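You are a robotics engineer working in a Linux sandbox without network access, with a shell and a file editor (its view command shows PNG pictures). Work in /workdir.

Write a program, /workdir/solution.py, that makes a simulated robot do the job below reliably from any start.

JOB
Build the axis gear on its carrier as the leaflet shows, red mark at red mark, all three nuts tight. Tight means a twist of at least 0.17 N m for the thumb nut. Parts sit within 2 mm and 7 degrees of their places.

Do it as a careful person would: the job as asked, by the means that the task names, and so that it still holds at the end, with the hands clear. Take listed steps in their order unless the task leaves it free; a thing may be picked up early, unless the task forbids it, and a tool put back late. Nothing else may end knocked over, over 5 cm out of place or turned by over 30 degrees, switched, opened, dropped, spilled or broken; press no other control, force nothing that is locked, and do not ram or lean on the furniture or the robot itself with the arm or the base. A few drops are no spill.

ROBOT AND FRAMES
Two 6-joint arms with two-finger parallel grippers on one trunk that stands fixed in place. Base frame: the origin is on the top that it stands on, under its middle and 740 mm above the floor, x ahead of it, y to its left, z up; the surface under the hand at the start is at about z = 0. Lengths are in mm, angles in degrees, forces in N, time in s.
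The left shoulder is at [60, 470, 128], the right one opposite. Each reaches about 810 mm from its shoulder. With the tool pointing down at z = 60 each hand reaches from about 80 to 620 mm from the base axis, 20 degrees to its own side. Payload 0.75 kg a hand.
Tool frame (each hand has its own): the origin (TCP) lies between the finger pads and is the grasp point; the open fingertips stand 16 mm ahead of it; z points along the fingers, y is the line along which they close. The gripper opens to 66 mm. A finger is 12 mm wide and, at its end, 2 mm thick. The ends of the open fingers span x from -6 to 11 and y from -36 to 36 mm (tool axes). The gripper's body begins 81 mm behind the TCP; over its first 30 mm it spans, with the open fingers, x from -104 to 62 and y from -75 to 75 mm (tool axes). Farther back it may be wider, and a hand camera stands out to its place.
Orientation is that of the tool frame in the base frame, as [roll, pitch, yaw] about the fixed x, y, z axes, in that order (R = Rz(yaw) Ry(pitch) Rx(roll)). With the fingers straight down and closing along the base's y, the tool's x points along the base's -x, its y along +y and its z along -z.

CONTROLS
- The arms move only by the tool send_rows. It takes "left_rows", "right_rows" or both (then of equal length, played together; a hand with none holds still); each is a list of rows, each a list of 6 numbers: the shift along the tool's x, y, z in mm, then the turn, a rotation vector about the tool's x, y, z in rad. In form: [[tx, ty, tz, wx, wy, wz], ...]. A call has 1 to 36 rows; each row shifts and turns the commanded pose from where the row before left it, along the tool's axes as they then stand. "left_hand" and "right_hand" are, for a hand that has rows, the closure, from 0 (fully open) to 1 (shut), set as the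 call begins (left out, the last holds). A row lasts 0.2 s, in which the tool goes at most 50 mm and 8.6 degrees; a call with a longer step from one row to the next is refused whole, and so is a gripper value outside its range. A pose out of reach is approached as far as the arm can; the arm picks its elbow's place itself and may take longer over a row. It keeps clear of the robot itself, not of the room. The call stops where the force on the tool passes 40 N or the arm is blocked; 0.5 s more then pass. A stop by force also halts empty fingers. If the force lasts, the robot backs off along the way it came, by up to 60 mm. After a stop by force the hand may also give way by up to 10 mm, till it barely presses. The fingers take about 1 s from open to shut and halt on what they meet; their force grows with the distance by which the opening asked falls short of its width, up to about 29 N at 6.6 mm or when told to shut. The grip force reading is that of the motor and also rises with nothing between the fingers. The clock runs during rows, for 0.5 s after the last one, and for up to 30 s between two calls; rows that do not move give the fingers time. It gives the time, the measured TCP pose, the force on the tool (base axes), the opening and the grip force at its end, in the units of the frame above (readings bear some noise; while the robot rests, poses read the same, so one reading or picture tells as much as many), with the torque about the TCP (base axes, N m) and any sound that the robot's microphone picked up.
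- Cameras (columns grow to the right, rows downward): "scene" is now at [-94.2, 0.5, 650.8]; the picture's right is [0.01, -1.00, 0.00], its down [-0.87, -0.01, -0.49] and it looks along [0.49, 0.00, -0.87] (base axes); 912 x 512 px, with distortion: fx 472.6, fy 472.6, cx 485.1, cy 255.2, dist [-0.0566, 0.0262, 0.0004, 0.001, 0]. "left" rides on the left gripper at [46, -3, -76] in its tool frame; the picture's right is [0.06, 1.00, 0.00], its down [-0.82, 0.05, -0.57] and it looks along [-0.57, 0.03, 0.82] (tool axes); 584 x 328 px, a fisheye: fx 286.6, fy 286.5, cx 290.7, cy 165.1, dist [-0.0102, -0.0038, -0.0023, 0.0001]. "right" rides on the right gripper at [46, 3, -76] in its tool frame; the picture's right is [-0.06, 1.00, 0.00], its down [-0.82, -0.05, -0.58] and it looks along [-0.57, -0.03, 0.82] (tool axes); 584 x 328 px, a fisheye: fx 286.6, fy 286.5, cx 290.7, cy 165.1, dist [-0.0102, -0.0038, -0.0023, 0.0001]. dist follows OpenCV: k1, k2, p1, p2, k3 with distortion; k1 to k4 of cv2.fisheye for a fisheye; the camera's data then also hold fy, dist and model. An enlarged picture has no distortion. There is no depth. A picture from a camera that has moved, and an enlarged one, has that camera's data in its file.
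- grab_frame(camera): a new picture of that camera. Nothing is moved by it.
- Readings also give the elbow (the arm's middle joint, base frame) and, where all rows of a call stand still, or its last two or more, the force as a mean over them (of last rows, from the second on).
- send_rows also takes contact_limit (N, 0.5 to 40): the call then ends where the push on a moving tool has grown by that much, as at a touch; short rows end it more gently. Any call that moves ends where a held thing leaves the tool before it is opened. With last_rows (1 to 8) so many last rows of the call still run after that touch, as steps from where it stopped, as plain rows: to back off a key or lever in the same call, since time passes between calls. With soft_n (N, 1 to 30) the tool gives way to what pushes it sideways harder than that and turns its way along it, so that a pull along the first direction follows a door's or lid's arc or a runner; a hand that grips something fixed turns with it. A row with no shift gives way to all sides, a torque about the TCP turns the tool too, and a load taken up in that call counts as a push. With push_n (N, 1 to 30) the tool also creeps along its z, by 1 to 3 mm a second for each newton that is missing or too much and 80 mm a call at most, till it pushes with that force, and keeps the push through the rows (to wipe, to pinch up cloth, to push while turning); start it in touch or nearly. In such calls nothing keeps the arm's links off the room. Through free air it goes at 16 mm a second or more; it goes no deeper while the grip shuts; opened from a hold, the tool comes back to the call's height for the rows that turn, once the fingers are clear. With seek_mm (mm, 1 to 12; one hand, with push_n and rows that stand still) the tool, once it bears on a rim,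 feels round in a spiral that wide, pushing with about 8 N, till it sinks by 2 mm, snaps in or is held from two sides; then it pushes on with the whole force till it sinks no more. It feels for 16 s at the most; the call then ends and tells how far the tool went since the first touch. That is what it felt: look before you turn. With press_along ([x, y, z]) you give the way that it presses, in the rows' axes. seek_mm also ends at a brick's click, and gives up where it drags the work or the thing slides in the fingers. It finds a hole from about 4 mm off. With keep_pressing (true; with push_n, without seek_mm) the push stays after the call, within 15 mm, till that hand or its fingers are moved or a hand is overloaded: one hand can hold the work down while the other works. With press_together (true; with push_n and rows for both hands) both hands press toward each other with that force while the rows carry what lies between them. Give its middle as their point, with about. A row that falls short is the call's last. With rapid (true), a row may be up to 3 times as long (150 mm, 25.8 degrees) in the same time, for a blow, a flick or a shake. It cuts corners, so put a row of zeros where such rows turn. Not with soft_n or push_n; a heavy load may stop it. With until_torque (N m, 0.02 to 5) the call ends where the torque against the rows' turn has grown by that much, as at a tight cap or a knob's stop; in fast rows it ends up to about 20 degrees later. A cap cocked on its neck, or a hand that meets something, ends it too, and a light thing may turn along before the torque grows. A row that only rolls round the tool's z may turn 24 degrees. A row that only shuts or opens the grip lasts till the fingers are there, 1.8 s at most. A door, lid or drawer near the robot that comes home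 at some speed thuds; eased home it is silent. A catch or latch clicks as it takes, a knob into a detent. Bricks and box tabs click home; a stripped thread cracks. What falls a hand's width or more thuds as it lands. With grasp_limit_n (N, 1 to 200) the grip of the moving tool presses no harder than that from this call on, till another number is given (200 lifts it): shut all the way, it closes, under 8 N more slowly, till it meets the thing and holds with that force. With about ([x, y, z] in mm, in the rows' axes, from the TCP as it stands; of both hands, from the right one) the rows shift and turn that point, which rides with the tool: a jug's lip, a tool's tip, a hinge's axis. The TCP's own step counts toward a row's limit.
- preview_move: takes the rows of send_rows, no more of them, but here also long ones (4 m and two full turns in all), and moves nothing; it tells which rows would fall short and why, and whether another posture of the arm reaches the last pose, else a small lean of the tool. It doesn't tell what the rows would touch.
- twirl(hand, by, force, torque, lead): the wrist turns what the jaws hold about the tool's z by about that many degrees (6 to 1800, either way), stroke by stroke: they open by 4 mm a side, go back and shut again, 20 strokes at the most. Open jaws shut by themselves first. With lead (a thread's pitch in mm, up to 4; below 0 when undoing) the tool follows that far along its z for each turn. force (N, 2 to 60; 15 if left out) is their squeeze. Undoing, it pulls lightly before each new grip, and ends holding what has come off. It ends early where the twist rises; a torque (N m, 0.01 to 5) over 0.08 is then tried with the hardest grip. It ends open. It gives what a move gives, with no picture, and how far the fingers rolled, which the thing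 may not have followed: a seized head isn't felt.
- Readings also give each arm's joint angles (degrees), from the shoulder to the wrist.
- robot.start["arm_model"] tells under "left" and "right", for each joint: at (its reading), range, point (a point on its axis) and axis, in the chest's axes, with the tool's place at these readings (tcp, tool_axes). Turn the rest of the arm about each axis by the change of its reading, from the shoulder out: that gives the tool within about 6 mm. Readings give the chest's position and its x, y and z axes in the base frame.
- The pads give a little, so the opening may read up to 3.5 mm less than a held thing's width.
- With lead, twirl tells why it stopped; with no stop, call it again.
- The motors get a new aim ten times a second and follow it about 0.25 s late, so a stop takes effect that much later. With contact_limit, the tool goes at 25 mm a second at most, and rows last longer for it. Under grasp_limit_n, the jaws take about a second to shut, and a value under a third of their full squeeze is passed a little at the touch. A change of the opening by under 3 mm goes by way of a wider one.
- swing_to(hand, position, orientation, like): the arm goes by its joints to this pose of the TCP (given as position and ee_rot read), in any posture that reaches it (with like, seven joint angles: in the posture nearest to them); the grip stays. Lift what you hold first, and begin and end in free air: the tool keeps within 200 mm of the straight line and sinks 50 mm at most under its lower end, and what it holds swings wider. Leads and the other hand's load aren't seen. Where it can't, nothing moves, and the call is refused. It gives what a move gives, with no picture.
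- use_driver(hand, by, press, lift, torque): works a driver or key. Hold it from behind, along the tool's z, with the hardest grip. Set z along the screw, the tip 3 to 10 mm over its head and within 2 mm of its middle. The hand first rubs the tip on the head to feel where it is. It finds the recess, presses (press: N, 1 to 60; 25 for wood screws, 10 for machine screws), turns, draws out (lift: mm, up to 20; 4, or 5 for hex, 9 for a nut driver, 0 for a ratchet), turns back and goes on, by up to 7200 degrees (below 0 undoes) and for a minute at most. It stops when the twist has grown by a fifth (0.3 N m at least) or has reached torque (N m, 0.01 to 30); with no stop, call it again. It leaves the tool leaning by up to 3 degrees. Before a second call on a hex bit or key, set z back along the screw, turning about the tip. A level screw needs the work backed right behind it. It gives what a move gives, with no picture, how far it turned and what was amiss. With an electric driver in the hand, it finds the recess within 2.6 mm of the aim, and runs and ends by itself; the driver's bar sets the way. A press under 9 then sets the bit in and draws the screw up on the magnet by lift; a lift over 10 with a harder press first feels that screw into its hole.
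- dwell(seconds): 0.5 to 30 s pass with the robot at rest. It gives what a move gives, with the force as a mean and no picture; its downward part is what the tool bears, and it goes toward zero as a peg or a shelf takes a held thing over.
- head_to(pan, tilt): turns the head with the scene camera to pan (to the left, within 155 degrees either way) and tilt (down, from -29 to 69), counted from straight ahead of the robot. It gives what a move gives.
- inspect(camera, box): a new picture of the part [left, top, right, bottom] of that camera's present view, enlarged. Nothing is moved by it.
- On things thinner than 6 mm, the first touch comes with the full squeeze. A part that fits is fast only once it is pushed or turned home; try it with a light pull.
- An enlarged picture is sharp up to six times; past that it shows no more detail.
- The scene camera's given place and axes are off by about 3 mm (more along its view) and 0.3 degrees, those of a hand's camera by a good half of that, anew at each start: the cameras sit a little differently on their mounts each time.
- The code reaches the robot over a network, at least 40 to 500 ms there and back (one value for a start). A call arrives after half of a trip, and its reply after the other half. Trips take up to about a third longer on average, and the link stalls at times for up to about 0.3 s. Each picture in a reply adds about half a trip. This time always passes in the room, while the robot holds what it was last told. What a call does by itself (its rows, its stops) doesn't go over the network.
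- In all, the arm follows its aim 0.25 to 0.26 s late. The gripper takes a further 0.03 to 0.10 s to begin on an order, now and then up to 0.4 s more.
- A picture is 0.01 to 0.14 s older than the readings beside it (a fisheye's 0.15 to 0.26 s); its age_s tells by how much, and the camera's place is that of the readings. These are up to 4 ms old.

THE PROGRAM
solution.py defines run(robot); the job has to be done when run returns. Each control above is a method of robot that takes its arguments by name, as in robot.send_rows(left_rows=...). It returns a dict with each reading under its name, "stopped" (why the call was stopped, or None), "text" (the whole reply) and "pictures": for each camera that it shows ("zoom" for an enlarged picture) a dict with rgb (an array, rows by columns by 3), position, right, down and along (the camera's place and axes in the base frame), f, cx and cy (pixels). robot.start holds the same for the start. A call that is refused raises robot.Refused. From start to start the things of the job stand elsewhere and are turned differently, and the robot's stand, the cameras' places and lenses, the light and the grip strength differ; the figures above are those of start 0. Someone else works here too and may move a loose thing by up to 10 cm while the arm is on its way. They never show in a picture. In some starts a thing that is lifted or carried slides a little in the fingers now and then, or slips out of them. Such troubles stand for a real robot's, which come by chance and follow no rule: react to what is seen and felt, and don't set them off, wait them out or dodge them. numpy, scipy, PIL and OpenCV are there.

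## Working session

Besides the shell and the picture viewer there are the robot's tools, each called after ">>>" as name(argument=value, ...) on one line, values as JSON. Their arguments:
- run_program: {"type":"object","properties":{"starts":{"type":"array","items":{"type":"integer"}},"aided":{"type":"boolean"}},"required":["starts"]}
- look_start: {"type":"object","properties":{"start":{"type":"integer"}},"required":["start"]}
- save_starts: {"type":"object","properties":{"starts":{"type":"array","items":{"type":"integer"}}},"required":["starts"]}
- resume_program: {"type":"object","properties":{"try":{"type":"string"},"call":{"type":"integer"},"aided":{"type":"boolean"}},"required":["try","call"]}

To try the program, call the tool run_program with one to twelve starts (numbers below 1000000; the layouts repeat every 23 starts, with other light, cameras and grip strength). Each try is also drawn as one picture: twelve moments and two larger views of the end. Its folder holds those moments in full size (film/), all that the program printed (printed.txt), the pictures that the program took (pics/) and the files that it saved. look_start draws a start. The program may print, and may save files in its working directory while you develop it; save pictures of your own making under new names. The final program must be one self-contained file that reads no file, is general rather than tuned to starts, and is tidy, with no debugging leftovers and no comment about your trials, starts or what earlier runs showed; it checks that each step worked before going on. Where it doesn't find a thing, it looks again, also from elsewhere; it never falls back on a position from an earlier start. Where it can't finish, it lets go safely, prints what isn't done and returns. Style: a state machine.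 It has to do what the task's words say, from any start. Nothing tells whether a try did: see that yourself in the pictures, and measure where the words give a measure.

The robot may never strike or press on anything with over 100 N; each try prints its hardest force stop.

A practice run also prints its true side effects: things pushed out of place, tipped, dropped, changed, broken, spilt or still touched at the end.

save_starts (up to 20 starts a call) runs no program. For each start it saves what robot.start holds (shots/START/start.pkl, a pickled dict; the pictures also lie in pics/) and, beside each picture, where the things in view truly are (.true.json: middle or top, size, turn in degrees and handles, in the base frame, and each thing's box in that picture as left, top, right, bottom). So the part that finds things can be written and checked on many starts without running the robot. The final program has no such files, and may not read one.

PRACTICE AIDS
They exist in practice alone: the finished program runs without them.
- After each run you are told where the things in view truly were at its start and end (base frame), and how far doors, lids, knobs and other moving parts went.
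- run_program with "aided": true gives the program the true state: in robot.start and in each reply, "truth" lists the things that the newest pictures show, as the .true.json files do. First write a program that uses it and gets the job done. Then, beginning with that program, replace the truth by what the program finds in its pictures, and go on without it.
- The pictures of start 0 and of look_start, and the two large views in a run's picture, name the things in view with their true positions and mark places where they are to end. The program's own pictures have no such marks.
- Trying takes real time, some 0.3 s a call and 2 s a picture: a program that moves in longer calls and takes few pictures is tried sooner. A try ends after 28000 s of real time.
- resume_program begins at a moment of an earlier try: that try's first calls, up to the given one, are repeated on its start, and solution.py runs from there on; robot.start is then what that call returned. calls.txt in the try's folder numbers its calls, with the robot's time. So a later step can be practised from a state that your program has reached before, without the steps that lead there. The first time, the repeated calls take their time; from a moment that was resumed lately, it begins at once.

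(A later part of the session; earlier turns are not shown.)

```bash
cd /workdir/src; cat f_arm.py; echo; echo ======; head -c 14000 g_plan.py
```

```text
# ---------------------------------------------------------------- arms

UPPER_ARM, FOREARM, HAND_LENGTH = float(np.hypot(300, 60)), 300.0, 200.0
KINK = bearing([300, 60])
JOINT_RANGE = np.array([[-170, -98, 24, -60, 15, -166], [170, 66, 170, 60, 120, 166]], float)
JAW = 66.0
DOWNWARD = np.diag([-1.0, 1.0, -1.0])
STILL = [0.0] * 6
PIVOT = np.array([4.0, 0.0, 0.0])
RUN_UP = np.array([0.85, 1.0, 1.0, -1.3, 1.2, 1.6])
SAG = np.array([[0, 0, 0], [0.03, -0.9, 0], [-0.75, 0.35, 0], [0, 0, 0.2], [0.2, -0.4, 0], [0, 0, 0]])
DRAG = np.array([0.22, 0.35, 0.48, 0.15, 0.2, 0.3])
DOUBT = 1.5


# Cross-sections of a finger: z, x from and to, and y from and to (outward from its pad).
FINGER = np.array([[15.5, -0.5, 9.7, 0, 2], [0, -5.5, 12, 0, 8], [-20, -13, 17, 1.5, 17], [-43, -22, 23, 4, 24],
                   [-55, -26, 28, 6, 27], [-72, -26, 28, 6, 27]])


def finger_section(z, side, opening, margin=0.0):
    """Corners, in the tool frame, of a finger's cross-section."""
    x0, x1, y0, y1 = (np.interp(-z, -FINGER[:, 0], FINGER[:, k]) + margin * (-1) ** k for k in (1, 2, 3, 4))
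    return np.array([[x, side * (opening / 2 + y), z] for x, y in ((x0, y0), (x1, y0), (x1, y1), (x0, y1))])


def tool_pose(place, yaw=0.0, lean=0.0):
    """Fingers down, the camera looking along yaw; lean swings the fingertips that way."""
    return frame(place, turn([0, 0, yaw]) @ turn([0, -lean, 0]) @ DOWNWARD)


def raised(T, height):
    return frame(T[:3, 3] + UP * height, T[:3, :3])


def lag(q, way):
    """How far the command must lie beyond joints q that arrive briskly from the given side."""
    reach = UPPER_ARM * np.sin(np.radians(q[1] + KINK)) + FOREARM * np.sin(np.radians(q[1] + q[2]))
    return SAG @ [1, reach / 500, q[3] / 30] + DRAG * way


class Arm:
    """One arm. Joint vectors are in the motors' readings; poses are true ones unless called read.

    Mishaps are the poses for which the arm was bound when something went wrong in the present step.
    """
    ERROR_SPREAD = np.array([0.7, 0.7, 0.7, 3, 3, 3, 6, 6, 4, 2, 2, 2, 0.25, 0.25, 0.25])

    def __init__(self, robot, side):
        self.robot, self.side = robot, side
        self.sign = 1 if side == 'right' else -1
        self.shoulder = SHOULDERS[side]
        self.errors = np.zeros(15)
        self.sightings, self.mishaps, self.off_centre = [], [], 0.0
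        self.take(robot.start)
        self.bound = self.read
        self.lens = robot.start['pictures'][side]
        self.mount = inv(self.read) @ View(self.lens).T
        self.closure, self.wall, self.habit = 0.0, np.inf, np.zeros(6)
        self.forget()
        self.lose_track()

    # kinematics

    def forward(self, q):
        s = self.sign
        base = turn([0, 0, s * q[0]])
        fore = base @ turn([0, q[1] + q[2], 0])
        hand = fore @ turn([0, 0, s * q[3]]) @ turn([0, q[4], 0]) @ turn([0, 0, s * q[5]])
        elbow = self.shoulder + base @ turn([0, q[1] + KINK, 0])[:, 2] * UPPER_ARM
        return frame(elbow + fore[:, 2] * FOREARM + hand[:, 2] * HAND_LENGTH, hand)

    def backward(self, T):
        """Joints of the elbow-up posture at T, or None."""
        wrist = T[:3, 3] - HAND_LENGTH * T[:3, 2] - self.shoulder
        cosine = (wrist @ wrist - UPPER_ARM ** 2 - FOREARM ** 2) / (2 * UPPER_ARM * FOREARM)
        if abs(cosine) > 1:
            return None
        bend = np.arccos(cosine)
        upper = bearing([wrist[2], norm(wrist[:2])]) - bearing([UPPER_ARM + FOREARM * cosine, FOREARM * np.sin(bend)])
        q = [bearing(wrist), upper - KINK, np.degrees(bend) + KINK]
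        hand = (turn([0, 0, q[0]]) @ turn([0, q[1] + q[2], 0])).T @ T[:3, :3]
        q += [bearing(hand[:, 2]), np.degrees(np.arccos(hand[2, 2])), bearing([-hand[2, 0], hand[2, 1]])]
        return np.array(q) * [self.sign, 1, 1, self.sign, 1, self.sign]

    def pose_at(self, q):
        return frame(self.errors[6:9]) @ self.forward(q + self.errors[:6]) @ frame([0, self.off_centre, 0])

    def camera_at(self, q, errors=None):
        errors = self.errors if errors is None else errors
        return nudge(frame(errors[6:9]) @ self.forward(q + errors[:6]) @ self.mount, errors[9:])

    def joints_for(self, T, roll=None):
        """Joints that bring the tool to T (or to its place and axis, with this roll); None if out of range."""
        q = self.backward(frame(-self.errors[6:9]) @ T @ frame([0, -self.off_centre, 0]))
        if q is None:
            return None
        q -= self.errors[:6]
        q[5] = wrap(q[5]) if roll is None else roll
        return q if self.allows(q) else None

    def allows(self, q):
        """Whether the joints are in range and the elbow keeps off the wall at this arm's side."""
        elbow = abs(self.shoulder[1]) - UPPER_ARM * np.sin(np.radians(q[1] + KINK)) * np.sin(np.radians(q[0]))
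        return elbow < self.wall - 55 and ((q >= JOINT_RANGE[0]) & (q <= JOINT_RANGE[1])).all()

    @property
    def pose(self):
        return self.pose_at(self.q)

    # readings

    def take(self, reply):
        side = self.side
        self.reply, self.width = reply, reply[side + '_grip_width']
        self.push, self.twist = reply[side + '_contact_force'][2], reply[side + '_torque'][2]
        axes = Rotation.from_euler('xyz', reply[side + '_ee_rot'], degrees=True).as_matrix()
        self.read = frame(reply[side + '_position'], axes)
        q = np.delete(reply[side + '_joint angles'], 2)
        T = self.forward(q)
        J = np.stack([step_between(T, self.forward(q + d)) / 0.01 for d in np.eye(6) * 0.01], 1)
        self.q = q + np.linalg.solve(J.T @ J + np.eye(6), J.T @ step_between(T, self.read))

    def look(self, place, radius):
        """A picture of the hand camera once the arm is at rest, enlarged to a ball of that radius."""
        self.take(self.robot.dwell(seconds=0.5))
        lens = View(self.lens)
        lens.T = self.camera_at(self.q)
        view = View(self.robot.inspect(camera=self.side, box=lens.box(place, radius))['pictures']['zoom'])
        view.q, view.offset = self.q, inv(self.forward(self.q) @ self.mount) @ view.T
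        view.T = self.camera_at(view.q) @ view.offset
        for side in (-1, 1):
            for levels in ((16.5, 0), (0, -20), (-20, -43), (-43, -55, -62)):
                view.cover(carry(self.pose, np.vstack([finger_section(z, side, self.width, 0.8) for z in levels])))
        return view

    def calibrate(self, view, seen, base):
        """Improves the arm's errors by a view that shows the base, whose pose is known, at the pose seen."""
        self.sightings.append((view.q, view.offset @ inv(view.T) @ seen))

        def misfit(errors):
            steps = [step_between(base, self.camera_at(q, errors) @ T) for q, T in self.sightings[-24:]]
            return np.r_[np.ravel(steps / np.array([0.5, 0.5, 0.7, 0.2, 0.2, 0.2])), errors / self.ERROR_SPREAD]
        self.errors = least_squares(misfit, self.errors, loss='soft_l1', f_scale=2.0, max_nfev=12).x

    # moves

    def solve(self, T, roll=None):
        q = self.joints_for(T, roll)
        if q is None:
            raise Trouble('a pose is out of reach')
        return q

    def line(self, start, goal, stride):
        """Joint vectors along the straight line from one to another, with a shorter first and last step."""
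        A, B = self.pose_at(start), self.pose_at(goal)
        swing = max(norm(step_between(A, B)[3:]), np.abs(goal - start)[[0, 5]].max())
        steps = max(norm(B[:3, 3] - A[:3, 3]) / stride, swing / min(stride / 2.5, 18))
        shares = np.r_[0.5, np.ones(int(steps)), 0.5] if steps > 0.6 else np.ones(1)
        path = []
        for k in np.cumsum(shares)[:-1] / shares.sum():
            z = unit(A[:3, 2] * (1 - k) + B[:3, 2] * k)
            y = unit(np.cross(z, [1, 0, 0]))
            T = frame(A[:3, 3] * (1 - k) + B[:3, 3] * k, np.c_[np.cross(y, z), y, z])
            between = start * (1 - k) + goal * k
            q = self.joints_for(T, between[5])
            path.append(between if q is None else q)
        return path + [goal]

    def path(self, poses, stride, start=None):
        """Joint vectors through the poses in straight lines, with a pause at each corner."""
        path = [self.aim if start is None else start]
        for q in map(self.solve, poses):
            if np.abs(q - path[-1]).max() > 0.01:
                path += path[1:][-1:] + self.line(path[-1], q, stride)
        return path[1:] or path

    def swoop(self, goal, rise, stride, beyond=0.0):
        """A path from rise above the goal down through it, on which each joint always arrives from the same side."""
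        heights = np.linspace(rise, -beyond, max(3, int((rise + beyond) / stride) + 1) + 1)
        down, bottom = np.array([self.solve(raised(goal, height)) for height in heights]), self.solve(goal)
        idle = np.abs(bottom - down[0]) < 0.6
        down[:, idle] = bottom[idle]
        here = self.pose_at(self.aim)
        short = goal[2, 3] + rise - here[2, 3]
        up = self.path([raised(here, short)], 25.0) if short > 3 else []
        return up + [down[0] - idle * RUN_UP * k for k in (1, 1, 0.67, 0.33)] + list(down)

    @property
    def roll(self):
        """The wrist's aim, counted clockwise from above."""
        return self.sign * self.aim[5]

    def orbit(self, places, rolls):
        """A path on which the upright hand has the middle of its pads at these places, with these rolls."""
        rolled = [self.solve(tool_pose(place), self.sign * roll) for place, roll in zip(places, rolls)]
        return [self.solve(frame(place, self.pose_at(q)[:3, :3]) @ frame(-PIVOT), q[5]) for place, q in zip(places, rolled)]

    def stroke(self, roll, sink):
        """A path that rolls the hand about its pads up to that roll, sinking meanwhile."""
        shares = np.linspace(0, 1, int(abs(roll - self.roll) / 23) + 2)[1:]
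        start = carry(self.pose_at(self.aim), PIVOT)
        return self.orbit(start - np.outer(shares, UP * sink), self.roll + shares * (roll - self.roll))

    def hop(self, place, roll):
        """A path that rolls the hand back through the air; its pads always come down on the place in the same way."""
        shares = np.linspace(0, 1, max(4, int(abs(roll + 92 - self.roll) / 23) + 1) + 1)[1:]
        start, back = carry(self.pose_at(self.aim), PIVOT), np.array([3, 2, 1, 0])
        rising = start + np.outer(np.minimum(1, shares * len(shares) / 3.5), place + UP * 12 - start)
        return self.orbit([*rising, *(place + np.outer(back, UP * 3.3))],
                          [*(self.roll + shares * (roll + 92 - self.roll)), *(roll + 23 * back)])

    def rows(self, path, dragging):
        """Rows that lead the joints along the path, each commanded ahead by its lag."""
        rows = []
        for q in path:
            self.way = np.where(np.abs(q - self.aim) > 0.04, np.sign(q - self.aim), self.way) * dragging
            self.aim = q
            goal = self.forward(q + lag(q, self.way) + self.trim)
            step = step_between(self.command, goal)
            for left in range(int(max(norm(step[:3]) / 120, norm(step[3:]) / 24)) + 1, 0, -1):
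                step = step_between(self.command, goal) / left
                rows.append([*map(float, step[:3]), *map(float, np.radians(step[3:]))])
                self.command = nudge(self.command, step)
        return rows

    def open_to(self, opening):
        """Sets the opening that the next call begins with."""
        self.closure = float(np.clip(1 - opening / JAW, 0, 1))

    def play(self, rows, **options):
        """Plays the rows. Tells whether nothing stopped them."""
        for first in range(0, len(rows), 36):
            orders = {self.side + '_rows': rows[first:first + 36], self.side + '_hand': self.closure}
            self.take(self.robot.send_rows(**orders, **options))
            if self.reply['stopped'] or 'out of reach' in self.reply['text']:
                self.lose_track()
                return False
        return True

    def follow(self, path, dragging=True, **options):
        self.parked = False
        rows = self.rows(path, dragging)
        long = any(norm(np.array(row[:3])) > 49 or norm(np.array(row[3:])) > 0.147 for row in rows)
        return self.play(rows, rapid=bool(long), **options)

    def go(self, path, dragging=True):
        if not self.follow(path, dragging):
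            raise Trouble(f'the {self.side} arm fell short: {self.reply["stopped"] or "out of reach"}')

    def grip(self, opening):
        self.open_to(opening)
        self.play([STILL])

    def lose_track(self):
        """Guesses the command from where the arm stands, after a call that left it unknown."""
        self.way, self.on_track, self.parked = np.zeros(6), False, False
        self.aim = np.clip(self.q, JOINT_RANGE[0] + 1, JOINT_RANGE[1] - 1)
        self.command = self.forward(self.q + lag(self.q, self.way) + self.trim)

    def regain_track(self):
        """Makes the command known again by naming a pose outright. The hand must be in free air."""
        T = self.forward(self.aim + lag(self.aim, self.way) + self.trim)
        angles = Rotation.from_matrix(T[:3, :3]).as_euler('xyz', degrees=True)
        self.take(self.robot.swing_to(hand=self.side, position=T[:3, 3].tolist(), orientation=angles.tolist(),
                                      like=np.insert(self.aim, 2, 0).tolist()))
        self.command, self.on_track = T, True

    def miss(self, point):
        """How far a point of the tool has come to rest from its aim."""
        return carry(self.pose, point) - carry(self.pose_at(self.aim), point)

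    def forget(self, doubt=DOUBT):
        """Drops the trim, which holds for one place only; doubt is how far the next miss counts against its scatter."""
        self.trim, self.doubt = self.habit, doubt

    def mend(self):
        """Takes what the joints fell short of their aim into the next command, and a share of it into all later ones."""
        short, gain = self.aim - self.q, self.doubt / (self.doubt + 1)
        if self.doubt == DOUBT:
            self.habit = self.habit + 0.3 * np.clip(short, -1, 1)
        self.trim, self.doubt = self.trim + gain * short, gain + 0.15

======
# ---------------------------------------------------------------- grips and ways

TIP = FINGER[0, 0]
PAD = np.array([4.5, 0, TIP - 5])
CRUISE = 64.0
BRUSHING = 40.0
PALM = np.vstack([level(grid(28, 73, 15) + [-2, 0], -69), level(grid(10, 22, 12) + [52, 0], -65),
                  level(grid(35, 45, 18) + [-69, 0], -81), level(resample(rectangle(90, 76) + [-15, 0], 20)[0], -105)]
                 + [level(circle(55, count=16), z) for z in (-150, -200, -240)])


@functools.lru_cache(None)
def hand_points(opening):
    """Points on the outside of the hand, in the tool frame."""
    sections = [finger_section(z, side, opening) for z in (TIP, 10, 4, -3, -10, -18, -27, -36, -46, -57) for side in (-1, 1)]
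    return np.vstack([PALM] + sections + [level(resample(section[:, :2], 7, 4)[0], section[0, 2]) for section in sections])


def clearance(points, posts, far=30.0):
    """The least distance of the points from the posts."""
    low, high = points.min(0) - far, points.max(0) + far
    posts = posts[((posts[:, :2] + posts[:, 2:3] > low[:2]) & (posts[:, :2] - posts[:, 2:3] < high[:2])).all(1)
                  & (posts[:, 3] > low[2])]
    points = points[points[:, 2] < posts[:, 3].max(initial=-far) + far]
    beside = norm(points[:, None, :2] - posts[:, :2]) - posts[:, 2]
    above = points[:, 2:] - posts[:, 3]
    return np.where((beside > 0) & (above > 0), np.hypot(beside, above), np.maximum(beside, above)).min(initial=far)


class Grip:
    """A way to hold a part: the tool's pose T in the part's frame, with the fingertips depth below its top.

    Where the fingers would be in the way at the seat, the part is let go that much early.
    """

    def __init__(self, kind, width, opening, depth, point=MIDDLE, yaw=0, lean=0, pad=4.5, early=0, weakness=0):
        self.width, self.opening, self.lean, self.depth = width, opening, lean, depth
        self.early, self.weakness = early, weakness
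        T = tool_pose(MIDDLE, yaw, lean)
        tips = carry(T, finger_section(TIP, 1, 0))[:, 2].min()
        self.T = frame(np.r_[(point - carry(T, [pad, 0, TIP - depth / 2]))[:2], kind.height - depth - tips], T[:3, :3])


def rod_grips(kind, width, depth, along):
    """Grips for a lying rod: steep ones that can stand it up, and others that only move it."""
    return ([Grip(kind, width, width + 13, depth, heading(0) * along, 180 * (lean > 0), lean) for lean in STEEP_LEANS]
            + [Grip(kind, width, width + 8, depth - 2, heading(0) * x, yaw, lean)
               for x in {0, along * 1.8} for yaw in (0, 180) for lean in LEANS[:7]]
            + [Grip(kind, kind.part.height, kind.part.height + 10, depth - 1, MIDDLE, yaw, lean)
               for yaw in (90, 270) for lean in LEANS[:7]])


LEANS = (0, -10, 10, -20, 20, -30, 30, -40, 40)
STEEP_LEANS = (-25, -33, -41, 42, 50)
GRIPS = {
    RING: [Grip(RING, 26.1, 36, 19, heading(a) * 54.4, a + side, lean, early=10)
           for a in range(5, 360, 10) for side in (-90, 90) for lean in LEANS[:3]]
    + [Grip(RING, 5, 14, 10, heading(a) * 65, a + side, lean, weakness=30)
       for a in range(0, 360, 30) for side in (-90, 90) for lean in LEANS[:5]],
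    SLEEVE: [Grip(SLEEVE, 13.9, 25, 14, lean=lean, pad=4) for lean in LEANS],
    PIN: [Grip(PIN, 11.9, 23, 15, lean=lean, pad=4) for lean in LEANS],
    COVER: [Grip(COVER, 22, 34, 12, yaw=yaw, lean=lean) for yaw in range(0, 120, 20) for lean in LEANS],
    NUT: [Grip(NUT, 21.8, 33, 10, lean=lean, pad=4) for lean in LEANS],
    **{cam: [Grip(cam, 25.6, 37, 7.5, yaw=yaw, lean=lean) for yaw in range(0, 360, 30) for lean in LEANS]
       for cam in (GOLD_CAM, BLACK_CAM)},
    **{disc: [Grip(disc, 31, 42, 7.5, heading(0) * 14, yaw, lean) for yaw in (0, 180) for lean in LEANS[:7]]
       for disc in (BLUE_DISC, RED_DISC)},
    LYING_SLEEVE: rod_grips(LYING_SLEEVE, 13.9, 12, 6),
    LYING_PIN: rod_grips(LYING_PIN, 11.9, 10.5, 9),
    LYING_NUT: rod_grips(LYING_NUT, 21.8, 18, 8),
    SLANTING_NUT: rod_grips(SLANTING_NUT, 21.8, 19, 7.5),
    INVERTED_NUT: [Grip(INVERTED_NUT, 13.9, 30, 13, lean=lean) for lean in STEEP_LEANS + LEANS[:3]]}

# Heights over the base of a part's underside: where it first meets something, and where it is let go.
ENTRY = {RING: BOSS_Z + 1.3, GOLD_CAM: SHAFT_Z, BLACK_CAM: SHAFT_Z, BLUE_DISC: BOSS_Z + 10, RED_DISC: BOSS_Z + 20,
         SLEEVE: STUD_Z, PIN: BOSS_Z + 20, COVER: STUD_Z, NUT: STUD_Z}
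LET_GO = {RING: SEAT_Z, GOLD_CAM: 59, BLACK_CAM: 59, BLUE_DISC: BOSS_Z, RED_DISC: BOSS_Z + 10,
          SLEEVE: BOSS_Z + 5, PIN: SEAT_Z + 6, COVER: COVER_Z, NUT: STUD_Z - 4}


def turns(kind):
    """The turns about its axis that leave a part the same."""
    return [frame(yaw=a) for a in np.arange(0, 360, 360 if kind is RING else kind.period or 15)]


def awkwardness(arm, T, opening, posts, top, wanted):
    """What speaks against bringing the tool down to T from the height top: infinite if it cannot be done."""
    if abs(T[2, 1]) > 0.2 or T[2, 2] > -0.3:
        return np.inf
    q, above = arm.joints_for(T), arm.joints_for(raised(T, max(top - T[2, 3], 40)))
    if q is None or above is None or abs(q[5]) > 158:
        return np.inf
    room, palm = clearance(carry(T, hand_points(opening)), posts), carry(T, PALM)[:, 2].min() - 4
    if room < -3 or palm < 1:
        return np.inf
    pole = norm(np.linspace(arm.shoulder, carry(T, -HAND_LENGTH * UP), 30)[:, :2]).min()
    cramp = 16 * max(0, 1 - min(room, palm) / wanted) ** 2 + BRUSHING * (room < 1) + (max(0, 100 - pole) / 8) ** 2
    strikes = sum(norm(P[:2, 3] - T[:2, 3]) < 20 and norm(step_between(P, T)[3:]) < 22 for P in arm.mishaps)
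    return cramp + 10 * strikes ** 2 + (max(0, 55 - above[2]) / 15) ** 2 + (q[3] / 25) ** 2 + (q[5] / 200) ** 2


class Plan:
    """One carry of a part: by which arm and grip, with which turn of it, and to which pose.

    A relay ends on the table, where the part is then the thing rest.
    """

    def __init__(self, arm, part, grip, taking, goal, cost, rest=None):
        self.arm, self.part, self.grip, self.taking = arm, part, grip, taking
        self.goal, self.cost, self.rest = goal, cost, rest


def cheapest(plans):
    return min((plan for plan in plans if plan and plan.cost < np.inf), key=lambda plan: plan.cost, default=None)


def best_pose(arm, grip, poses, opening, posts, top, wanted):
    """The least awkward of the part's poses for that grip, with its cost."""
    return min(((awkwardness(arm, T @ grip.T, opening, posts, top, wanted), T) for T in poses), key=lambda option: option[0])


def pickups(room, arms, part):
    """Every arm and grip that can take the part, with the cost and the turn, the cheapest first."""
    posts, found = room.posts(part), []
    poses = [part.T @ turned for turned in turns(part.kind)]
    for arm in arms:
        for grip in GRIPS[part.kind]:
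            cost, T = best_pose(arm, grip, poses, grip.opening, posts, part.place[2] + 70, 8)
            if cost < np.inf:
                found.append((cost + grip.weakness + (grip.lean / 20) ** 2, arm, grip, inv(part.T) @ T))
    return sorted(found, key=lambda way: way[0])


def plan_fitting(room, part, seat, ways):
    """The best carry of the part straight to its seat, or None."""
    kind, posts, plans = part.kind, room.posts(part), []
    poses = [raised(seat, LET_GO[kind] - seat[2, 3]) @ turned for turned in turns(kind)]
    for cost, arm, grip, taking in ways:
        if not (kind is NUT and grip.lean):
            early = [raised(T, grip.early) for T in poses]
            more, T = best_pose(arm, grip, early, grip.width + 5, posts, 105 + grip.T[2, 3], 5)
            reach = norm(seat[:2, 3] - arm.shoulder[:2])
            more += (grip.lean / 15) ** 2 + (reach / 400) ** 2 + (kind is NUT) * (max(0, reach - 530) / 8) ** 2
            plans.append(Plan(arm, part, grip, taking, raised(T, seat[2, 3] - T[2, 3]), cost + more))
    return cheapest(plans)


def plan_relay(room, arms, part, seat, ways, state):
    """The best carry of the part to a free spot, where it rests in that state and the work can go on; or None."""
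    kind, posts = part.kind, room.posts(part)
    fitter = min(arms, key=lambda arm: norm(seat[:3, 3] - arm.shoulder))
    places = level(grid(150, 330, 20) + [270, 0])
    free = np.array([(norm(posts[:, :2] - place[:2]) - posts[:, 2]).min() for place in places]) - state.radius
    rolls = turns(kind) if state is kind else turns(kind.part)
    plans = []
    for cost, arm, grip, taking in ways[:6]:
        reach = np.array([norm(places - other.shoulder) for other in (arm, fitter)])
        strain = ((np.maximum(reach - 430, 0) / 60) ** 2 + (np.maximum(280 - reach, 0) / 12) ** 2).sum(0)
        merit = strain + (np.maximum(45 - free, 0) / 12) ** 2 + np.where(free < 12, np.inf, 0)
        for _ in range(8 if kind in FALLEN else 3):
            k = merit.argmin()
            outward = bearing(places[k] - arm.shoulder)
            for yaw in range(0, 360 if state is RING else int(state.period), 45) or [0]:
                rest = Thing(state, frame(places[k], yaw=outward + yaw))
                poses = [rest.T @ (turned if state is kind else state.pose @ turned @ inv(kind.pose)) for turned in rolls]
                more, T = best_pose(arm, grip, poses, grip.opening, posts, 70, 8)
                more += merit[k] + (state in FALLEN) * (wrap(yaw) / 40) ** 2
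                plans.append(Plan(arm, part, grip, taking, T, cost + more, rest))
            merit[norm(places - places[k]) < 50] = np.inf
    done = []
    for plan in sorted((plan for plan in plans if plan.cost < np.inf), key=lambda plan: plan.cost)[:12]:
        with room.moved(part, plan.rest):
            onward = plan_carry(room, arms, plan.rest, seat, detour=state is not kind)
        if onward:
            plan.cost += 4 + onward.cost
            done.append(plan)
        if len(done) == (1 if state in FALLEN else 3):
            break
    return cheapest(done)


def plan_carry(room, arms, part, seat, detour=True):
    """The best next carry of the part, or None. A detour only brings it to a handier place."""
    kind, ways = part.kind, pickups(room, arms, part)
    if kind in FALLEN:
        plan = plan_relay(room, arms, part, seat, [way for way in ways if way[2].lean in STEEP_LEANS], kind.righted)
    else:
        plan = plan_fitting(room, part, seat, ways)
    if detour and (plan is None or plan.cost > (45 if kind in FALLEN else 14)):
        return cheapest([plan, plan_relay(room, arms, part, seat, ways, kind)])
    return plan


def reachable_height(arm, T, height):
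    """T raised to that height, or as near to it as the arm reaches."""
    for rise in np.arange(height - T[2, 3], 0, -10):
        if arm.joints_for(raised(T, rise)) is not None:
            return raised(T, rise)
    return T


def clear_of_pole(T):
    """T, brought forward if it is near the pole of the robot's head."""
    return frame([max(0, np.sqrt(max(0, 170 ** 2 - T[1, 3] ** 2)) - T[0, 3]), 0, 0]) @ T


def route(arm, start, goal, points, posts):
    """Poses that lead the hand, whose outside the points are, up, across and down to the goal."""
    if norm(goal[:2, 3] - start[:2, 3]) < 8 and norm(step_between(start, goal)[3:]) < 8:
        return [goal]
    best = (2.0, None)
    hub = tool_pose([290, -170 * arm.sign, 0], 50 * arm.sign)
    floors = [max(T[2, 3], T[2, 3] + CRUISE - carry(T, points)[:, 2].min()) for T in (start, goal)]
    rises = sorted(((a, b) for a in (0, 25, 50, 90, 140) for b in (0, 25, 50, 90, 140)), key=sum)
    for vias in ([], [hub]):
        for rise in rises:
            first, last = (reachable_height(arm, T, floor + more) for T, floor, more in zip((start, goal), floors, rise))
            poses = [first, clear_of_pole(first), *(raised(T, max(floors) + max(rise)) for T in vias), clear_of_pole(last), last]
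            poses = [T for T in poses if arm.joints_for(T) is not None]
            corners, room = [arm.joints_for(T) for T in poses], 14.0
            for q in (q for a, b in zip(corners, corners[1:]) for q in arm.line(a, b, 25.0)):
                room = min(room, clearance(carry(arm.pose_at(q), points), posts, 14.0) * arm.allows(q))
                if room < best[0] + 1:
                    break
            else:
                best = room, poses + [goal]
                if room >= 13:
                    return best[1]
    if best[1] is None:
        raise Trouble('no free way leads there')
    return best[1]


def free_rise(T, points, posts, least):
    """How far above T the hand is free to sway."""
    low = posts[posts[:, 3] < 150]
    return next(rise for rise in np.arange(least, least + 300, 4) if clearance(carry(raised(T, rise), points), low, 9.0) > 8)
```

```bash
cd /workdir/src; cat h_job.py
```

```text
# ---------------------------------------------------------------- the job

PATIENCE = 10

# How far from its seat a part may be measured: aside, in height and in turn.
PLAY = {RING: (2, 3, 1.3), GOLD_CAM: (2, 3, 20), BLACK_CAM: (2, 3, 20), BLUE_DISC: (2, 2.5, 3), RED_DISC: (2, 2.5, 3),
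        SLEEVE: (2, 3, 180), PIN: (3, 5, 180), COVER: (2, 2.5, 6.5), NUT: (2, 1.5, 180)}
LEAD, STROKE = 1.25, 155.0
SNUG, TIGHT = 0.12, 0.17
NUT_GRIP_Z = NUT_Z + NUT.height - 8 + TIP
LOOKOUTS = level(grid(210, 490, 145) + [310, 0])


def viewpoint(place, distance, yaw, lean):
    """A tool pose from which the hand camera looks at the place."""
    return nudge(tool_pose(place, yaw, lean), [0.5 * distance, 0, -0.866 * distance, 0, 0, 0])


def parking(arm):
    return tool_pose(arm.shoulder + heading(5 * arm.sign) * 300 + UP * 85, 5 * arm.sign)


class Job:
    """The state machine. Each state is a method that returns the next one.

    While a part is in the hand, held is its pose in the tool frame. Seen is the base's pose as the arm at work sees it.
    """

    def __init__(self, robot):
        self.robot, self.room = robot, Room()
        self.arms = [Arm(robot, side) for side in SHOULDERS]
        self.steps = list(STEPS)
        self.plan = self.held = self.seen = None
        self.at_seat, self.troubles, self.rise = False, 0, 0.0
        self.strokes, self.thread, self.twists, self.idle_twists = 0, 0.0, [], [0.09]

    def run(self, state):
        while state:
            try:
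                state = state()
            except (Trouble, self.robot.Refused) as trouble:
                print('trouble:', trouble)
                self.troubles += 1
                state = self.recover if self.troubles < PATIENCE + 4 else self.let_go if state != self.let_go else None

    @property
    def arm(self):
        return self.plan.arm

    @property
    def kind(self):
        return self.plan.part.kind

    # moving

    def outside(self, arm):
        """Points on the hand and on what it holds."""
        points = hand_points(round(max(arm.width, JAW * (1 - arm.closure)) + 2))
        if self.held is None or arm is not self.arm:
            return points
        part = self.kind.shape.points
        return np.vstack([points, carry(self.held, part[::len(part) // 150 + 1])])

    def travel(self, arm, goal):
        """Takes the hand up, across and down to the goal. A part is eased off its place first."""
        arm.bound, arm.parked = goal, False
        loaded = self.held is not None and arm is self.arm
        start = arm.pose_at(arm.aim)
        ease = (45 if norm(start[:2, 3] - self.room.base.place[:2]) < 90 else 12) * loaded + 20 * (not arm.on_track)
        start = reachable_height(arm, start, start[2, 3] + ease)
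        poses = route(arm, start, goal, self.outside(arm), self.room.posts(self.plan.part if loaded else None))
        first = arm.path([start], 8.0) if ease else []
        if not arm.on_track:
            arm.go(first or [arm.aim])
            arm.regain_track()
            first = []
        heavy = loaded and self.kind is RING
        arm.forget(20.0 if heavy else DOUBT)
        arm.go(first + arm.path(poses, 35.0 if heavy else 50.0 if loaded else 70.0, *first[-1:]))

    def park(self, but=None):
        for arm in self.arms:
            if arm is not but and not arm.parked:
                self.travel(arm, parking(arm))
                arm.parked = True

    def settle(self, goal, rise, point, tolerance):
        """Comes down on the goal, and again till the tool's point stops within the tolerance of it or meets something."""
        arm = self.arm
        for _ in range(3):
            arm.go(arm.swoop(goal, rise, max(8.0, rise / 5)))
            shift = arm.miss(point)
            if shift[2] > 2 and arm.push > 12:
                break
            arm.mend()
            if norm(shift) < tolerance:
                break

    def wind(self, roll, **limit):
        """Turns the nut up to that roll of the wrist, following the thread. Gives the twist beyond the wrist's friction."""
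        arm = self.arm
        sink = LEAD * (roll - arm.roll) / 360
        path = [arm.aim] * 3 * (arm.closure < 1) + arm.stroke(roll, sink)
        arm.open_to(0)
        self.thread = max(0.0, self.thread - sink)
        if not arm.follow(path, dragging=False, **limit):
            return SNUG
        if arm.width < self.plan.grip.width / 2:
            raise Trouble('the thumb nut is not between the fingers')
        return arm.twist - np.median(self.idle_twists)

    def rolled_aside(self):
        """Whether the hand has rolled round the knob, as it does once that stands fast."""
        return norm(self.arm.miss(PIVOT)[:2]) > 4.5

    def take_new_grip(self):
        """Opens the hand and rolls it back, hopping over the cover's hub."""
        arm, pivot = self.arm, carry(self.seen, np.r_[self.steps[0][1][:2], NUT_GRIP_Z + self.thread])
        self.strokes += 1
        if self.strokes > 18:
            raise Trouble('the thumb nut does not come tight')
        arm.open_to(32)
        if not arm.on_track:
            arm.go([arm.aim] + arm.path([raised(arm.pose_at(arm.aim), 16)], 8.0))
            arm.regain_track()
        for attempt in range(4):
            arm.go([arm.aim] + arm.hop(pivot, -STROKE), dragging=False)
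            miss = arm.miss(PIVOT)
            if miss[2] < 6 or attempt:
                arm.mend()
            if norm(miss[:2]) < 2.8 and -4 < miss[2] < 3:
                break

    # measuring

    def seat(self):
        """The pose of the present step's seat; the pins' seats go with the ring."""
        kind, place = self.steps[0]
        if kind is PIN:
            return self.room.built[0].T @ frame(place - UP * SEAT_Z)
        return self.room.base.T @ frame(place)

    def on_its_stud(self, part):
        return part.kind is NUT and norm(part.place[:2] - self.seat()[:2, 3]) < 3

    def grasp_pose(self):
        return self.plan.part.T @ self.plan.taking @ self.plan.grip.T

    def assembly_bodies(self):
        return [(shape, self.seen @ pose) for shape, pose in self.room.assembly()]

    def measure_assembly(self, view, T):
        """Finds the assembly in a view that also shows the part at T."""
        fit = Fit([view], self.room.assembly(), self.seen, [2, 2, 1.5, 0.4, 0.4, 1], [(self.kind.shape, T)], (2, 1, 0.5, 0.25))
        self.seen = fit.T

    def find(self):
        """Measures the loose part with the hand camera. Tells whether it is there."""
        part, kind = self.plan.part, self.kind
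        view = self.arm.look(part.middle, max(kind.radius, kind.height / 2) + 14)
        if kind in SHINY_RODS:
            view.colours = close_colours(view)
            T = streak(view, kind, part.T)
            if T is not None:
                part.T = T
                return True
        shifts = np.vstack([spots(10, 0.8) + UP * z for z in (-3, 0, 3, 7, 10)[:3 + 2 * (part.place[2] > 2)]])
        poses = spun(part.T, (0, -4, 4, -8, 8) if kind.period else [0])
        fit = best_fit(view, kind, poses, shifts, [3, 3, 2, 0.2, 0.2, 6], self.room.screens(part.place, 60, part))
        if fit.share > 0.3:
            part.T = upright(fit.T)
        if self.on_its_stud(part):
            self.measure_assembly(view, part.T)
            self.thread = (inv(self.seen) @ part.T)[2, 3] - NUT_Z
        return fit.share > 0.3

    def study(self, others):
        """Measures the held part, which may have slid between the pads. Gives the view if the part is seen."""
        arm, kind = self.arm, self.kind
        T = arm.pose @ self.held
        view = arm.look(carry(T, UP * kind.height / 4), max(kind.radius + 12, 52))
        pivot, T = arm.pose @ frame(PAD), arm.pose @ self.held
        poses = [nudge(pivot, [0, 0, 0, roll, pitch, 0]) @ inv(pivot) @ T for pitch in sorted(range(-15, 16, 3), key=abs)
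                 for roll in ((0, -2, 2, -4, 4) if kind is RING else [0])]
        slides = np.vstack([spots(12 - 4 * abs(y), 1) + UP * y for y in (-1.5, -0.7, 0, 0.7, 1.5)]) @ arm.pose[:3, [0, 2, 1]].T
        fit = best_fit(view, kind, poses, slides, [2, 2, 2, 3, 3, 4], others, 2.0)
        if fit.share > 0.45:
            arm.off_centre += 0.4 * np.clip(carry(inv(arm.pose) @ fit.T @ self.plan.grip.T, PAD)[1], -2, 2)
        if fit.share > 0.2:
            self.held = inv(arm.pose) @ fit.T
        return view if fit.share > 0.13 else None

    def take_aim(self):
        """Measures the held part and the assembly in one picture. A pin is aimed by its hole, as the ring may have turned."""
        view = self.study(self.assembly_bodies())
        if view is None:
            raise Trouble(f'the {self.kind.name} is not seen in the hand')
        T = self.arm.pose @ self.held
        self.measure_assembly(view, T)
        if self.kind is PIN:
            seat = self.seen @ inv(self.room.base.T) @ self.seat()
            fit = best_fit(view, HOLE, [seat], spots(3, 1), [1, 1, 0, 0, 0, 0], self.assembly_bodies()[2:] + [(PIN.shape, T)], 8.0)
            if fit.share > 0.45 and fit.count > 18:
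                self.seen = fit.T @ inv(seat) @ self.seen

    def over_the_stud(self):
        """Whether the held nut has come down on its stud. If so, thread is how far it has yet to go."""
        self.take_aim()
        off = (inv(self.seen) @ self.arm.pose @ self.held)[:3, 3] - self.steps[0][1]
        self.thread = off[2]
        return norm(off[:2]) < 1.3 and off[2] < STUD_Z - NUT_Z + 0.5

    def tool_for(self, height, aside=MIDDLE):
        """The tool's pose that holds the part over its seat, with its underside at that height."""
        goal = inv(self.room.base.T) @ self.plan.goal
        goal[2, 3] = height
        T = frame(aside) @ self.seen @ goal
        if not self.kind.period:
            T = T @ frame(yaw=yaw_of(self.plan.grip.T @ self.held))
        return T @ inv(self.held)

    def find_at_seat(self):
        """A list with the pose of the part that was let go on or over its seat; empty if it is not seen there."""
        kind, base = self.kind, self.room.base.T
        view = self.arm.look(carry(self.plan.goal, UP * kind.height), max(kind.radius + 12, 52))
        seat = inv(base) @ self.plan.goal
        self.measure_assembly(view, self.seen @ seat)
        shifts = np.vstack([spots(3, 1) + UP * z for z in range(int(ENTRY[kind] - seat[2, 3]) + 3)])
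        poses = spun(self.seen @ seat, (0, -3, 3, -6, 6, -10, 10) if kind.period else [0])
        fit = best_fit(view, kind, poses, shifts, [1, 1, 2, 1, 1, 4], self.assembly_bodies())
        T = fit.T
        if kind is RING:
            marked, plainness = turned_to_mark([view], T)
            T = marked if plainness > 0.3 else T
        return [base @ inv(self.seen) @ T] if fit.share > 0.42 else []

    def sits_well(self, T):
        off = np.abs(step_between(self.plan.goal, T))
        return (np.array([norm(off[:2]), off[2], off[5]]) < PLAY[self.kind]).all()

    # states

    def begin(self):
        for arm in self.arms[::-1]:
            arm.regain_track()
            arm.go(arm.path([parking(arm)], 70.0))
            arm.parked = True
        self.robot.head_to(pan=0, tilt=62)
        return self.survey

    def survey(self):
        """Finds the things on the table with the scene camera."""
        self.park()
        self.robot.dwell(seconds=0.5)
        whole = View(self.robot.grab_frame(camera='scene')['pictures']['scene'])
        boxes = [whole.box(place, 0.17 * norm(place - whole.T[:3, 3]), 1.78) for place in Survey.TILES]
        tiles = [View(self.robot.inspect(camera='scene', box=box)['pictures']['zoom']) for box in boxes]
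        survey = Survey(self.room, whole, tiles)
        survey.find_parts([kind for kind, _ in self.steps])
        survey.find_strangers()
        for arm in self.arms:
            arm.wall = self.room.sides[arm.side]
        return self.calibrate

    def calibrate(self):
        """Shows the base to each hand camera from several sides, to learn where the hand truly is."""
        base = self.room.base
        for arm in [arm for arm in self.arms[::-1] if len(arm.sightings) < 2]:
            self.park(but=arm)
            out = bearing(base.place - arm.shoulder)
            for swing, lean in ((-65, 20), (-5, 5), (10, 28), (40, 10), (80, 25)):
                T = viewpoint(base.place + UP * 30, 135, out + swing * arm.sign, lean)
                if awkwardness(arm, T, JAW, self.room.posts(), 0, 30) < 12:
                    self.travel(arm, T)
                    view = arm.look(base.place + UP * 30, 125)
                    reach = 8 if arm.sightings else 36
                    for _, start in sweep(view, BASE.body, spun(base.T, range(-6, 7, 3)), spots(reach, 2.5), 2.5):
                        fit = Fit([view], BASE.body, start, [9, 9, 9, 5, 5, 5], widths=(4, 3, 2, 1, 0.5, 0.25))
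                        if fit.share > 0.4:
                            arm.calibrate(view, fit.T, base.T)
        return self.search

    def search(self):
        """If the next part is not yet found, looks for it with the hand cameras, first near where a part was last seen."""
        room, kind = self.room, self.steps[0][0]
        last = (self.plan.part if self.plan else room.base).place * [1, 1, 0]
        for place in [last, *sorted(LOOKOUTS, key=lambda place: norm(place - last))]:
            if any(part.kind.part is kind and not any(map(part.matches, room.mirages)) for part in room.loose):
                break
            arm = min(self.arms, key=lambda arm: norm(place - arm.shoulder))
            out = bearing(place - arm.shoulder)
            poses = [viewpoint(place, 150, out + swing, lean) for lean in (0, 20, -20) for swing in (0, 60, -60)]
            T = next((T for T in poses if awkwardness(arm, T, JAW, room.posts(), 0, 30) < 8), None)
            if T is not None:
                self.park(but=arm)
                arm.open_to(JAW)
                self.travel(arm, T)
                Glance(room, arm.look(place, 115)).find_part(kind)
        return self.choose

    def choose(self):
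        """Plans the next carry. A part that sits badly on the base comes first."""
        if not self.steps or self.troubles >= PATIENCE:
            return self.finish
        room, kind, seat = self.room, self.steps[0][0], self.seat()
        parts = [thing for thing in room.loose if thing.kind.part is kind]
        parts = [thing for thing in parts if room.on_base(thing)] or parts
        for part in sorted(parts, key=lambda thing: (thing.kind in FALLEN, norm(thing.place - seat[:3, 3]))):
            plan = plan_carry(room, self.arms, part, seat, detour=not self.on_its_stud(part))
            if plan:
                self.plan = plan
                return self.approach
        room.mirages += parts
        self.troubles += 1
        raise Trouble(f'no {kind.name} can be taken')

    def approach(self):
        arm, part, grip, room = self.arm, self.plan.part, self.plan.grip, self.room
        self.park(but=arm)
        self.seen, self.strokes, self.twists = room.base.T, 0, []
        arm.open_to(grip.opening)
        rise = free_rise(self.grasp_pose(), hand_points(grip.opening), room.posts(), grip.depth + 16)
        self.travel(arm, raised(self.grasp_pose(), rise))
        if not self.find():
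            room.mirages.append(part)
            room.loose.remove(part)
            raise Trouble(f'the {part.kind.name} is not where it was')
        return self.grasp

    def grasp(self):
        arm, plan = self.arm, self.plan
        grip, part = plan.grip, plan.part
        rise = free_rise(self.grasp_pose(), hand_points(grip.opening), self.room.posts(), grip.depth + 10)
        self.settle(self.grasp_pose(), rise, PAD, 2.0)
        held = inv(arm.pose) @ part.T @ plan.taking
        held[1, 3] = inv(grip.T)[1, 3]
        arm.grip(0)
        if not -4.5 < arm.width - grip.width < 2:
            raise Trouble(f'the grip missed the {part.kind.name}')
        self.held = held
        return self.set_down if plan.rest else self.screw if self.on_its_stud(part) else self.bring

    def bring(self):
        goal = self.tool_for(ENTRY[self.kind])
        self.rise = free_rise(goal, self.outside(self.arm), self.room.posts(self.plan.part), 20)
        self.travel(self.arm, raised(goal, self.rise))
        self.at_seat = True
        self.take_aim()
        return self.insert

    def insert(self):
        """Lowers the part into its seat. Where it meets a rim, it is lifted and tried again a little aside."""
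        arm, kind = self.arm, self.kind
        aside, aimed = MIDDLE, 0
        for attempt in range(10):
            if not aimed:
                self.settle(self.tool_for(ENTRY[kind] + 4), self.rise - 4, self.held[:3, 3], 1.5)
                self.take_aim()
                aside, aimed = MIDDLE, 3
            search = heading(137 * attempt) * 0.55 * np.sqrt(max(0, attempt - 1))
            arm.go(arm.swoop(self.tool_for(ENTRY[kind], aside + search), self.rise, 7.0, beyond=5))
            shift = arm.miss(self.held[:3, 3])
            if kind is NUT and self.over_the_stud():
                return self.screw
            if kind is NUT or shift[2] > 2.5:
                aside, aimed = aside - 0.5 * (aside + shift) * [1, 1, 0], aimed - 1
                continue
            arm.go(arm.path([self.tool_for(LET_GO[kind] + self.plan.grip.early - 1, aside)], 6.0))
            if arm.miss(self.held[:3, 3])[2] < 4:
                return self.release
            aimed = 0
        raise Trouble(f'the {kind.name} does not go in')

    def screw(self):
        """Runs the nut down by strokes of the wrist, the last ones in steps, till the twist rises."""
        arm = self.arm
        self.held, self.at_seat, arm.doubt = None, True, 8.0
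        while True:
            if self.thread > 2:
                twist = self.wind(STROKE, until_torque=SNUG)
            else:
                twist = self.wind(min(STROKE, arm.roll + 45))
            if twist >= SNUG or self.rolled_aside():
                return self.tighten
            self.idle_twists.append(arm.twist)
            if arm.roll > STROKE - 10:
                self.take_new_grip()

    def tighten(self):
        """With a new grip, turns on in short steps till the twist rises, and by one step more, in which the pads slip."""
        self.take_new_grip()
        twists = []
        for roll in np.arange(20, 150, 20) - STROKE:
            twists.append(self.wind(roll))
            if max(twists[:-1], default=0) > SNUG or self.rolled_aside() or not self.arm.on_track:
                break
        if max(twists) < SNUG and not self.rolled_aside():
            return self.screw
        self.twists.append(max(twists))
        rounds = 2 if max(self.twists) > TIGHT + 0.02 else 4
        return self.tighten if len(self.twists) < rounds else self.release

    def release(self):
        arm = self.arm
        arm.grip(self.plan.grip.width + 7)
        self.held = None
        here = arm.pose_at(arm.aim)
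        arm.forget()
        arm.go(arm.path([reachable_height(arm, here, max(125, here[2, 3] + 25))], 22.0))
        return self.check

    def check(self):
        """Measures the part on its seat, from other sides too if need be. One that sits badly is taken again."""
        arm, room, part, goal = self.arm, self.room, self.plan.part, self.plan.goal
        self.at_seat = False
        top, out = carry(goal, UP * self.kind.height), bearing(goal[:3, 3] - arm.shoulder)
        sides = [viewpoint(top, 125, out + swing, 15) for swing in (0, 60, -60)]
        sights = self.find_at_seat()
        for side in sorted(sides, key=lambda T: T[:3, 0] @ arm.pose[:3, 0]):
            if len(sights) < 2 and not any(map(self.sits_well, sights)) and awkwardness(arm, side, JAW, room.posts(), 0, 30) < 20:
                self.travel(arm, side)
                sights += self.find_at_seat()
        if not sights:
            room.loose.remove(part)
            raise Trouble(f'the {part.kind.name} is not on its seat')
        T = sights[-1]
        if not self.sits_well(T) or (part.kind is NUT and max(self.twists, default=0) < TIGHT):
            print(f'trouble: the {part.kind.name} sits badly')
            part.T = upright(T)
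            self.troubles += 1
            return self.choose
        part.T = upright(T, goal[2, 3])
        room.loose.remove(part)
        room.built.append(part)
        self.steps.pop(0)
        self.troubles = 0
        for arm in self.arms:
            arm.mishaps = []
        return self.choose

    def set_down(self):
        """Stands the part on the table, for the other hand or for a better grip."""
        arm, plan, room = self.arm, self.plan, self.room
        goal = plan.goal @ plan.grip.T
        rise = free_rise(goal, self.outside(arm), room.posts(plan.part), 22)
        self.travel(arm, raised(goal, rise))
        self.study([])
        if awkwardness(arm, plan.goal @ inv(self.held), plan.grip.opening, room.posts(plan.part), 0, 8) < BRUSHING:
            goal = plan.goal @ inv(self.held)
        arm.go(arm.swoop(goal, rise, 7.0, beyond=1.5))
        self.held = None
        arm.grip(plan.grip.opening)
        room.loose = [plan.rest if thing is plan.part else thing for thing in room.loose]
        arm.go(arm.path([raised(goal, rise + 6)], 12.0))
        return self.choose

    def recover(self):
        """Gets the hand empty and clear, and finds out how things stand."""
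        plan, room = self.plan, self.room
        if room.base is None:
            return self.begin
        for arm in self.arms:
            arm.mishaps += [arm.bound] * (not arm.parked)
        if plan is None:
            return self.survey
        if self.held is not None and plan.arm.width > plan.grip.width / 2:
            self.at_seat = False
            home = Plan(plan.arm, plan.part, plan.grip, plan.taking, plan.part.T @ plan.taking, 0, plan.part)
            way = (0, plan.arm, plan.grip, plan.taking)
            self.plan = plan_relay(room, self.arms, plan.part, self.seat(), [way], plan.part.kind) or home
            return self.set_down
        if self.at_seat:
            return self.release
        self.held = None
        plan.arm.grip(plan.grip.opening)
        return self.survey

    def let_go(self):
        """The last resort: sets down what is held right where the hand is, and rises."""
        if self.plan:
            arm = self.arm
            if self.held is not None:
                arm.play([[*(arm.read[2, :3] * -5), 0, 0, 0]] * 36, contact_limit=8)
            arm.grip(self.plan.grip.opening)
            arm.play([[*(arm.read[2, :3] * 10), 0, 0, 0]] * 6)

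    def finish(self):
        self.park()


def run(robot):
    job = Job(robot)
    job.run(job.begin)
    if job.steps:
        print('not done:', ', '.join(kind.name for kind, _ in job.steps))
    else:
        print('done: all parts are seated and the nuts are tight')
```

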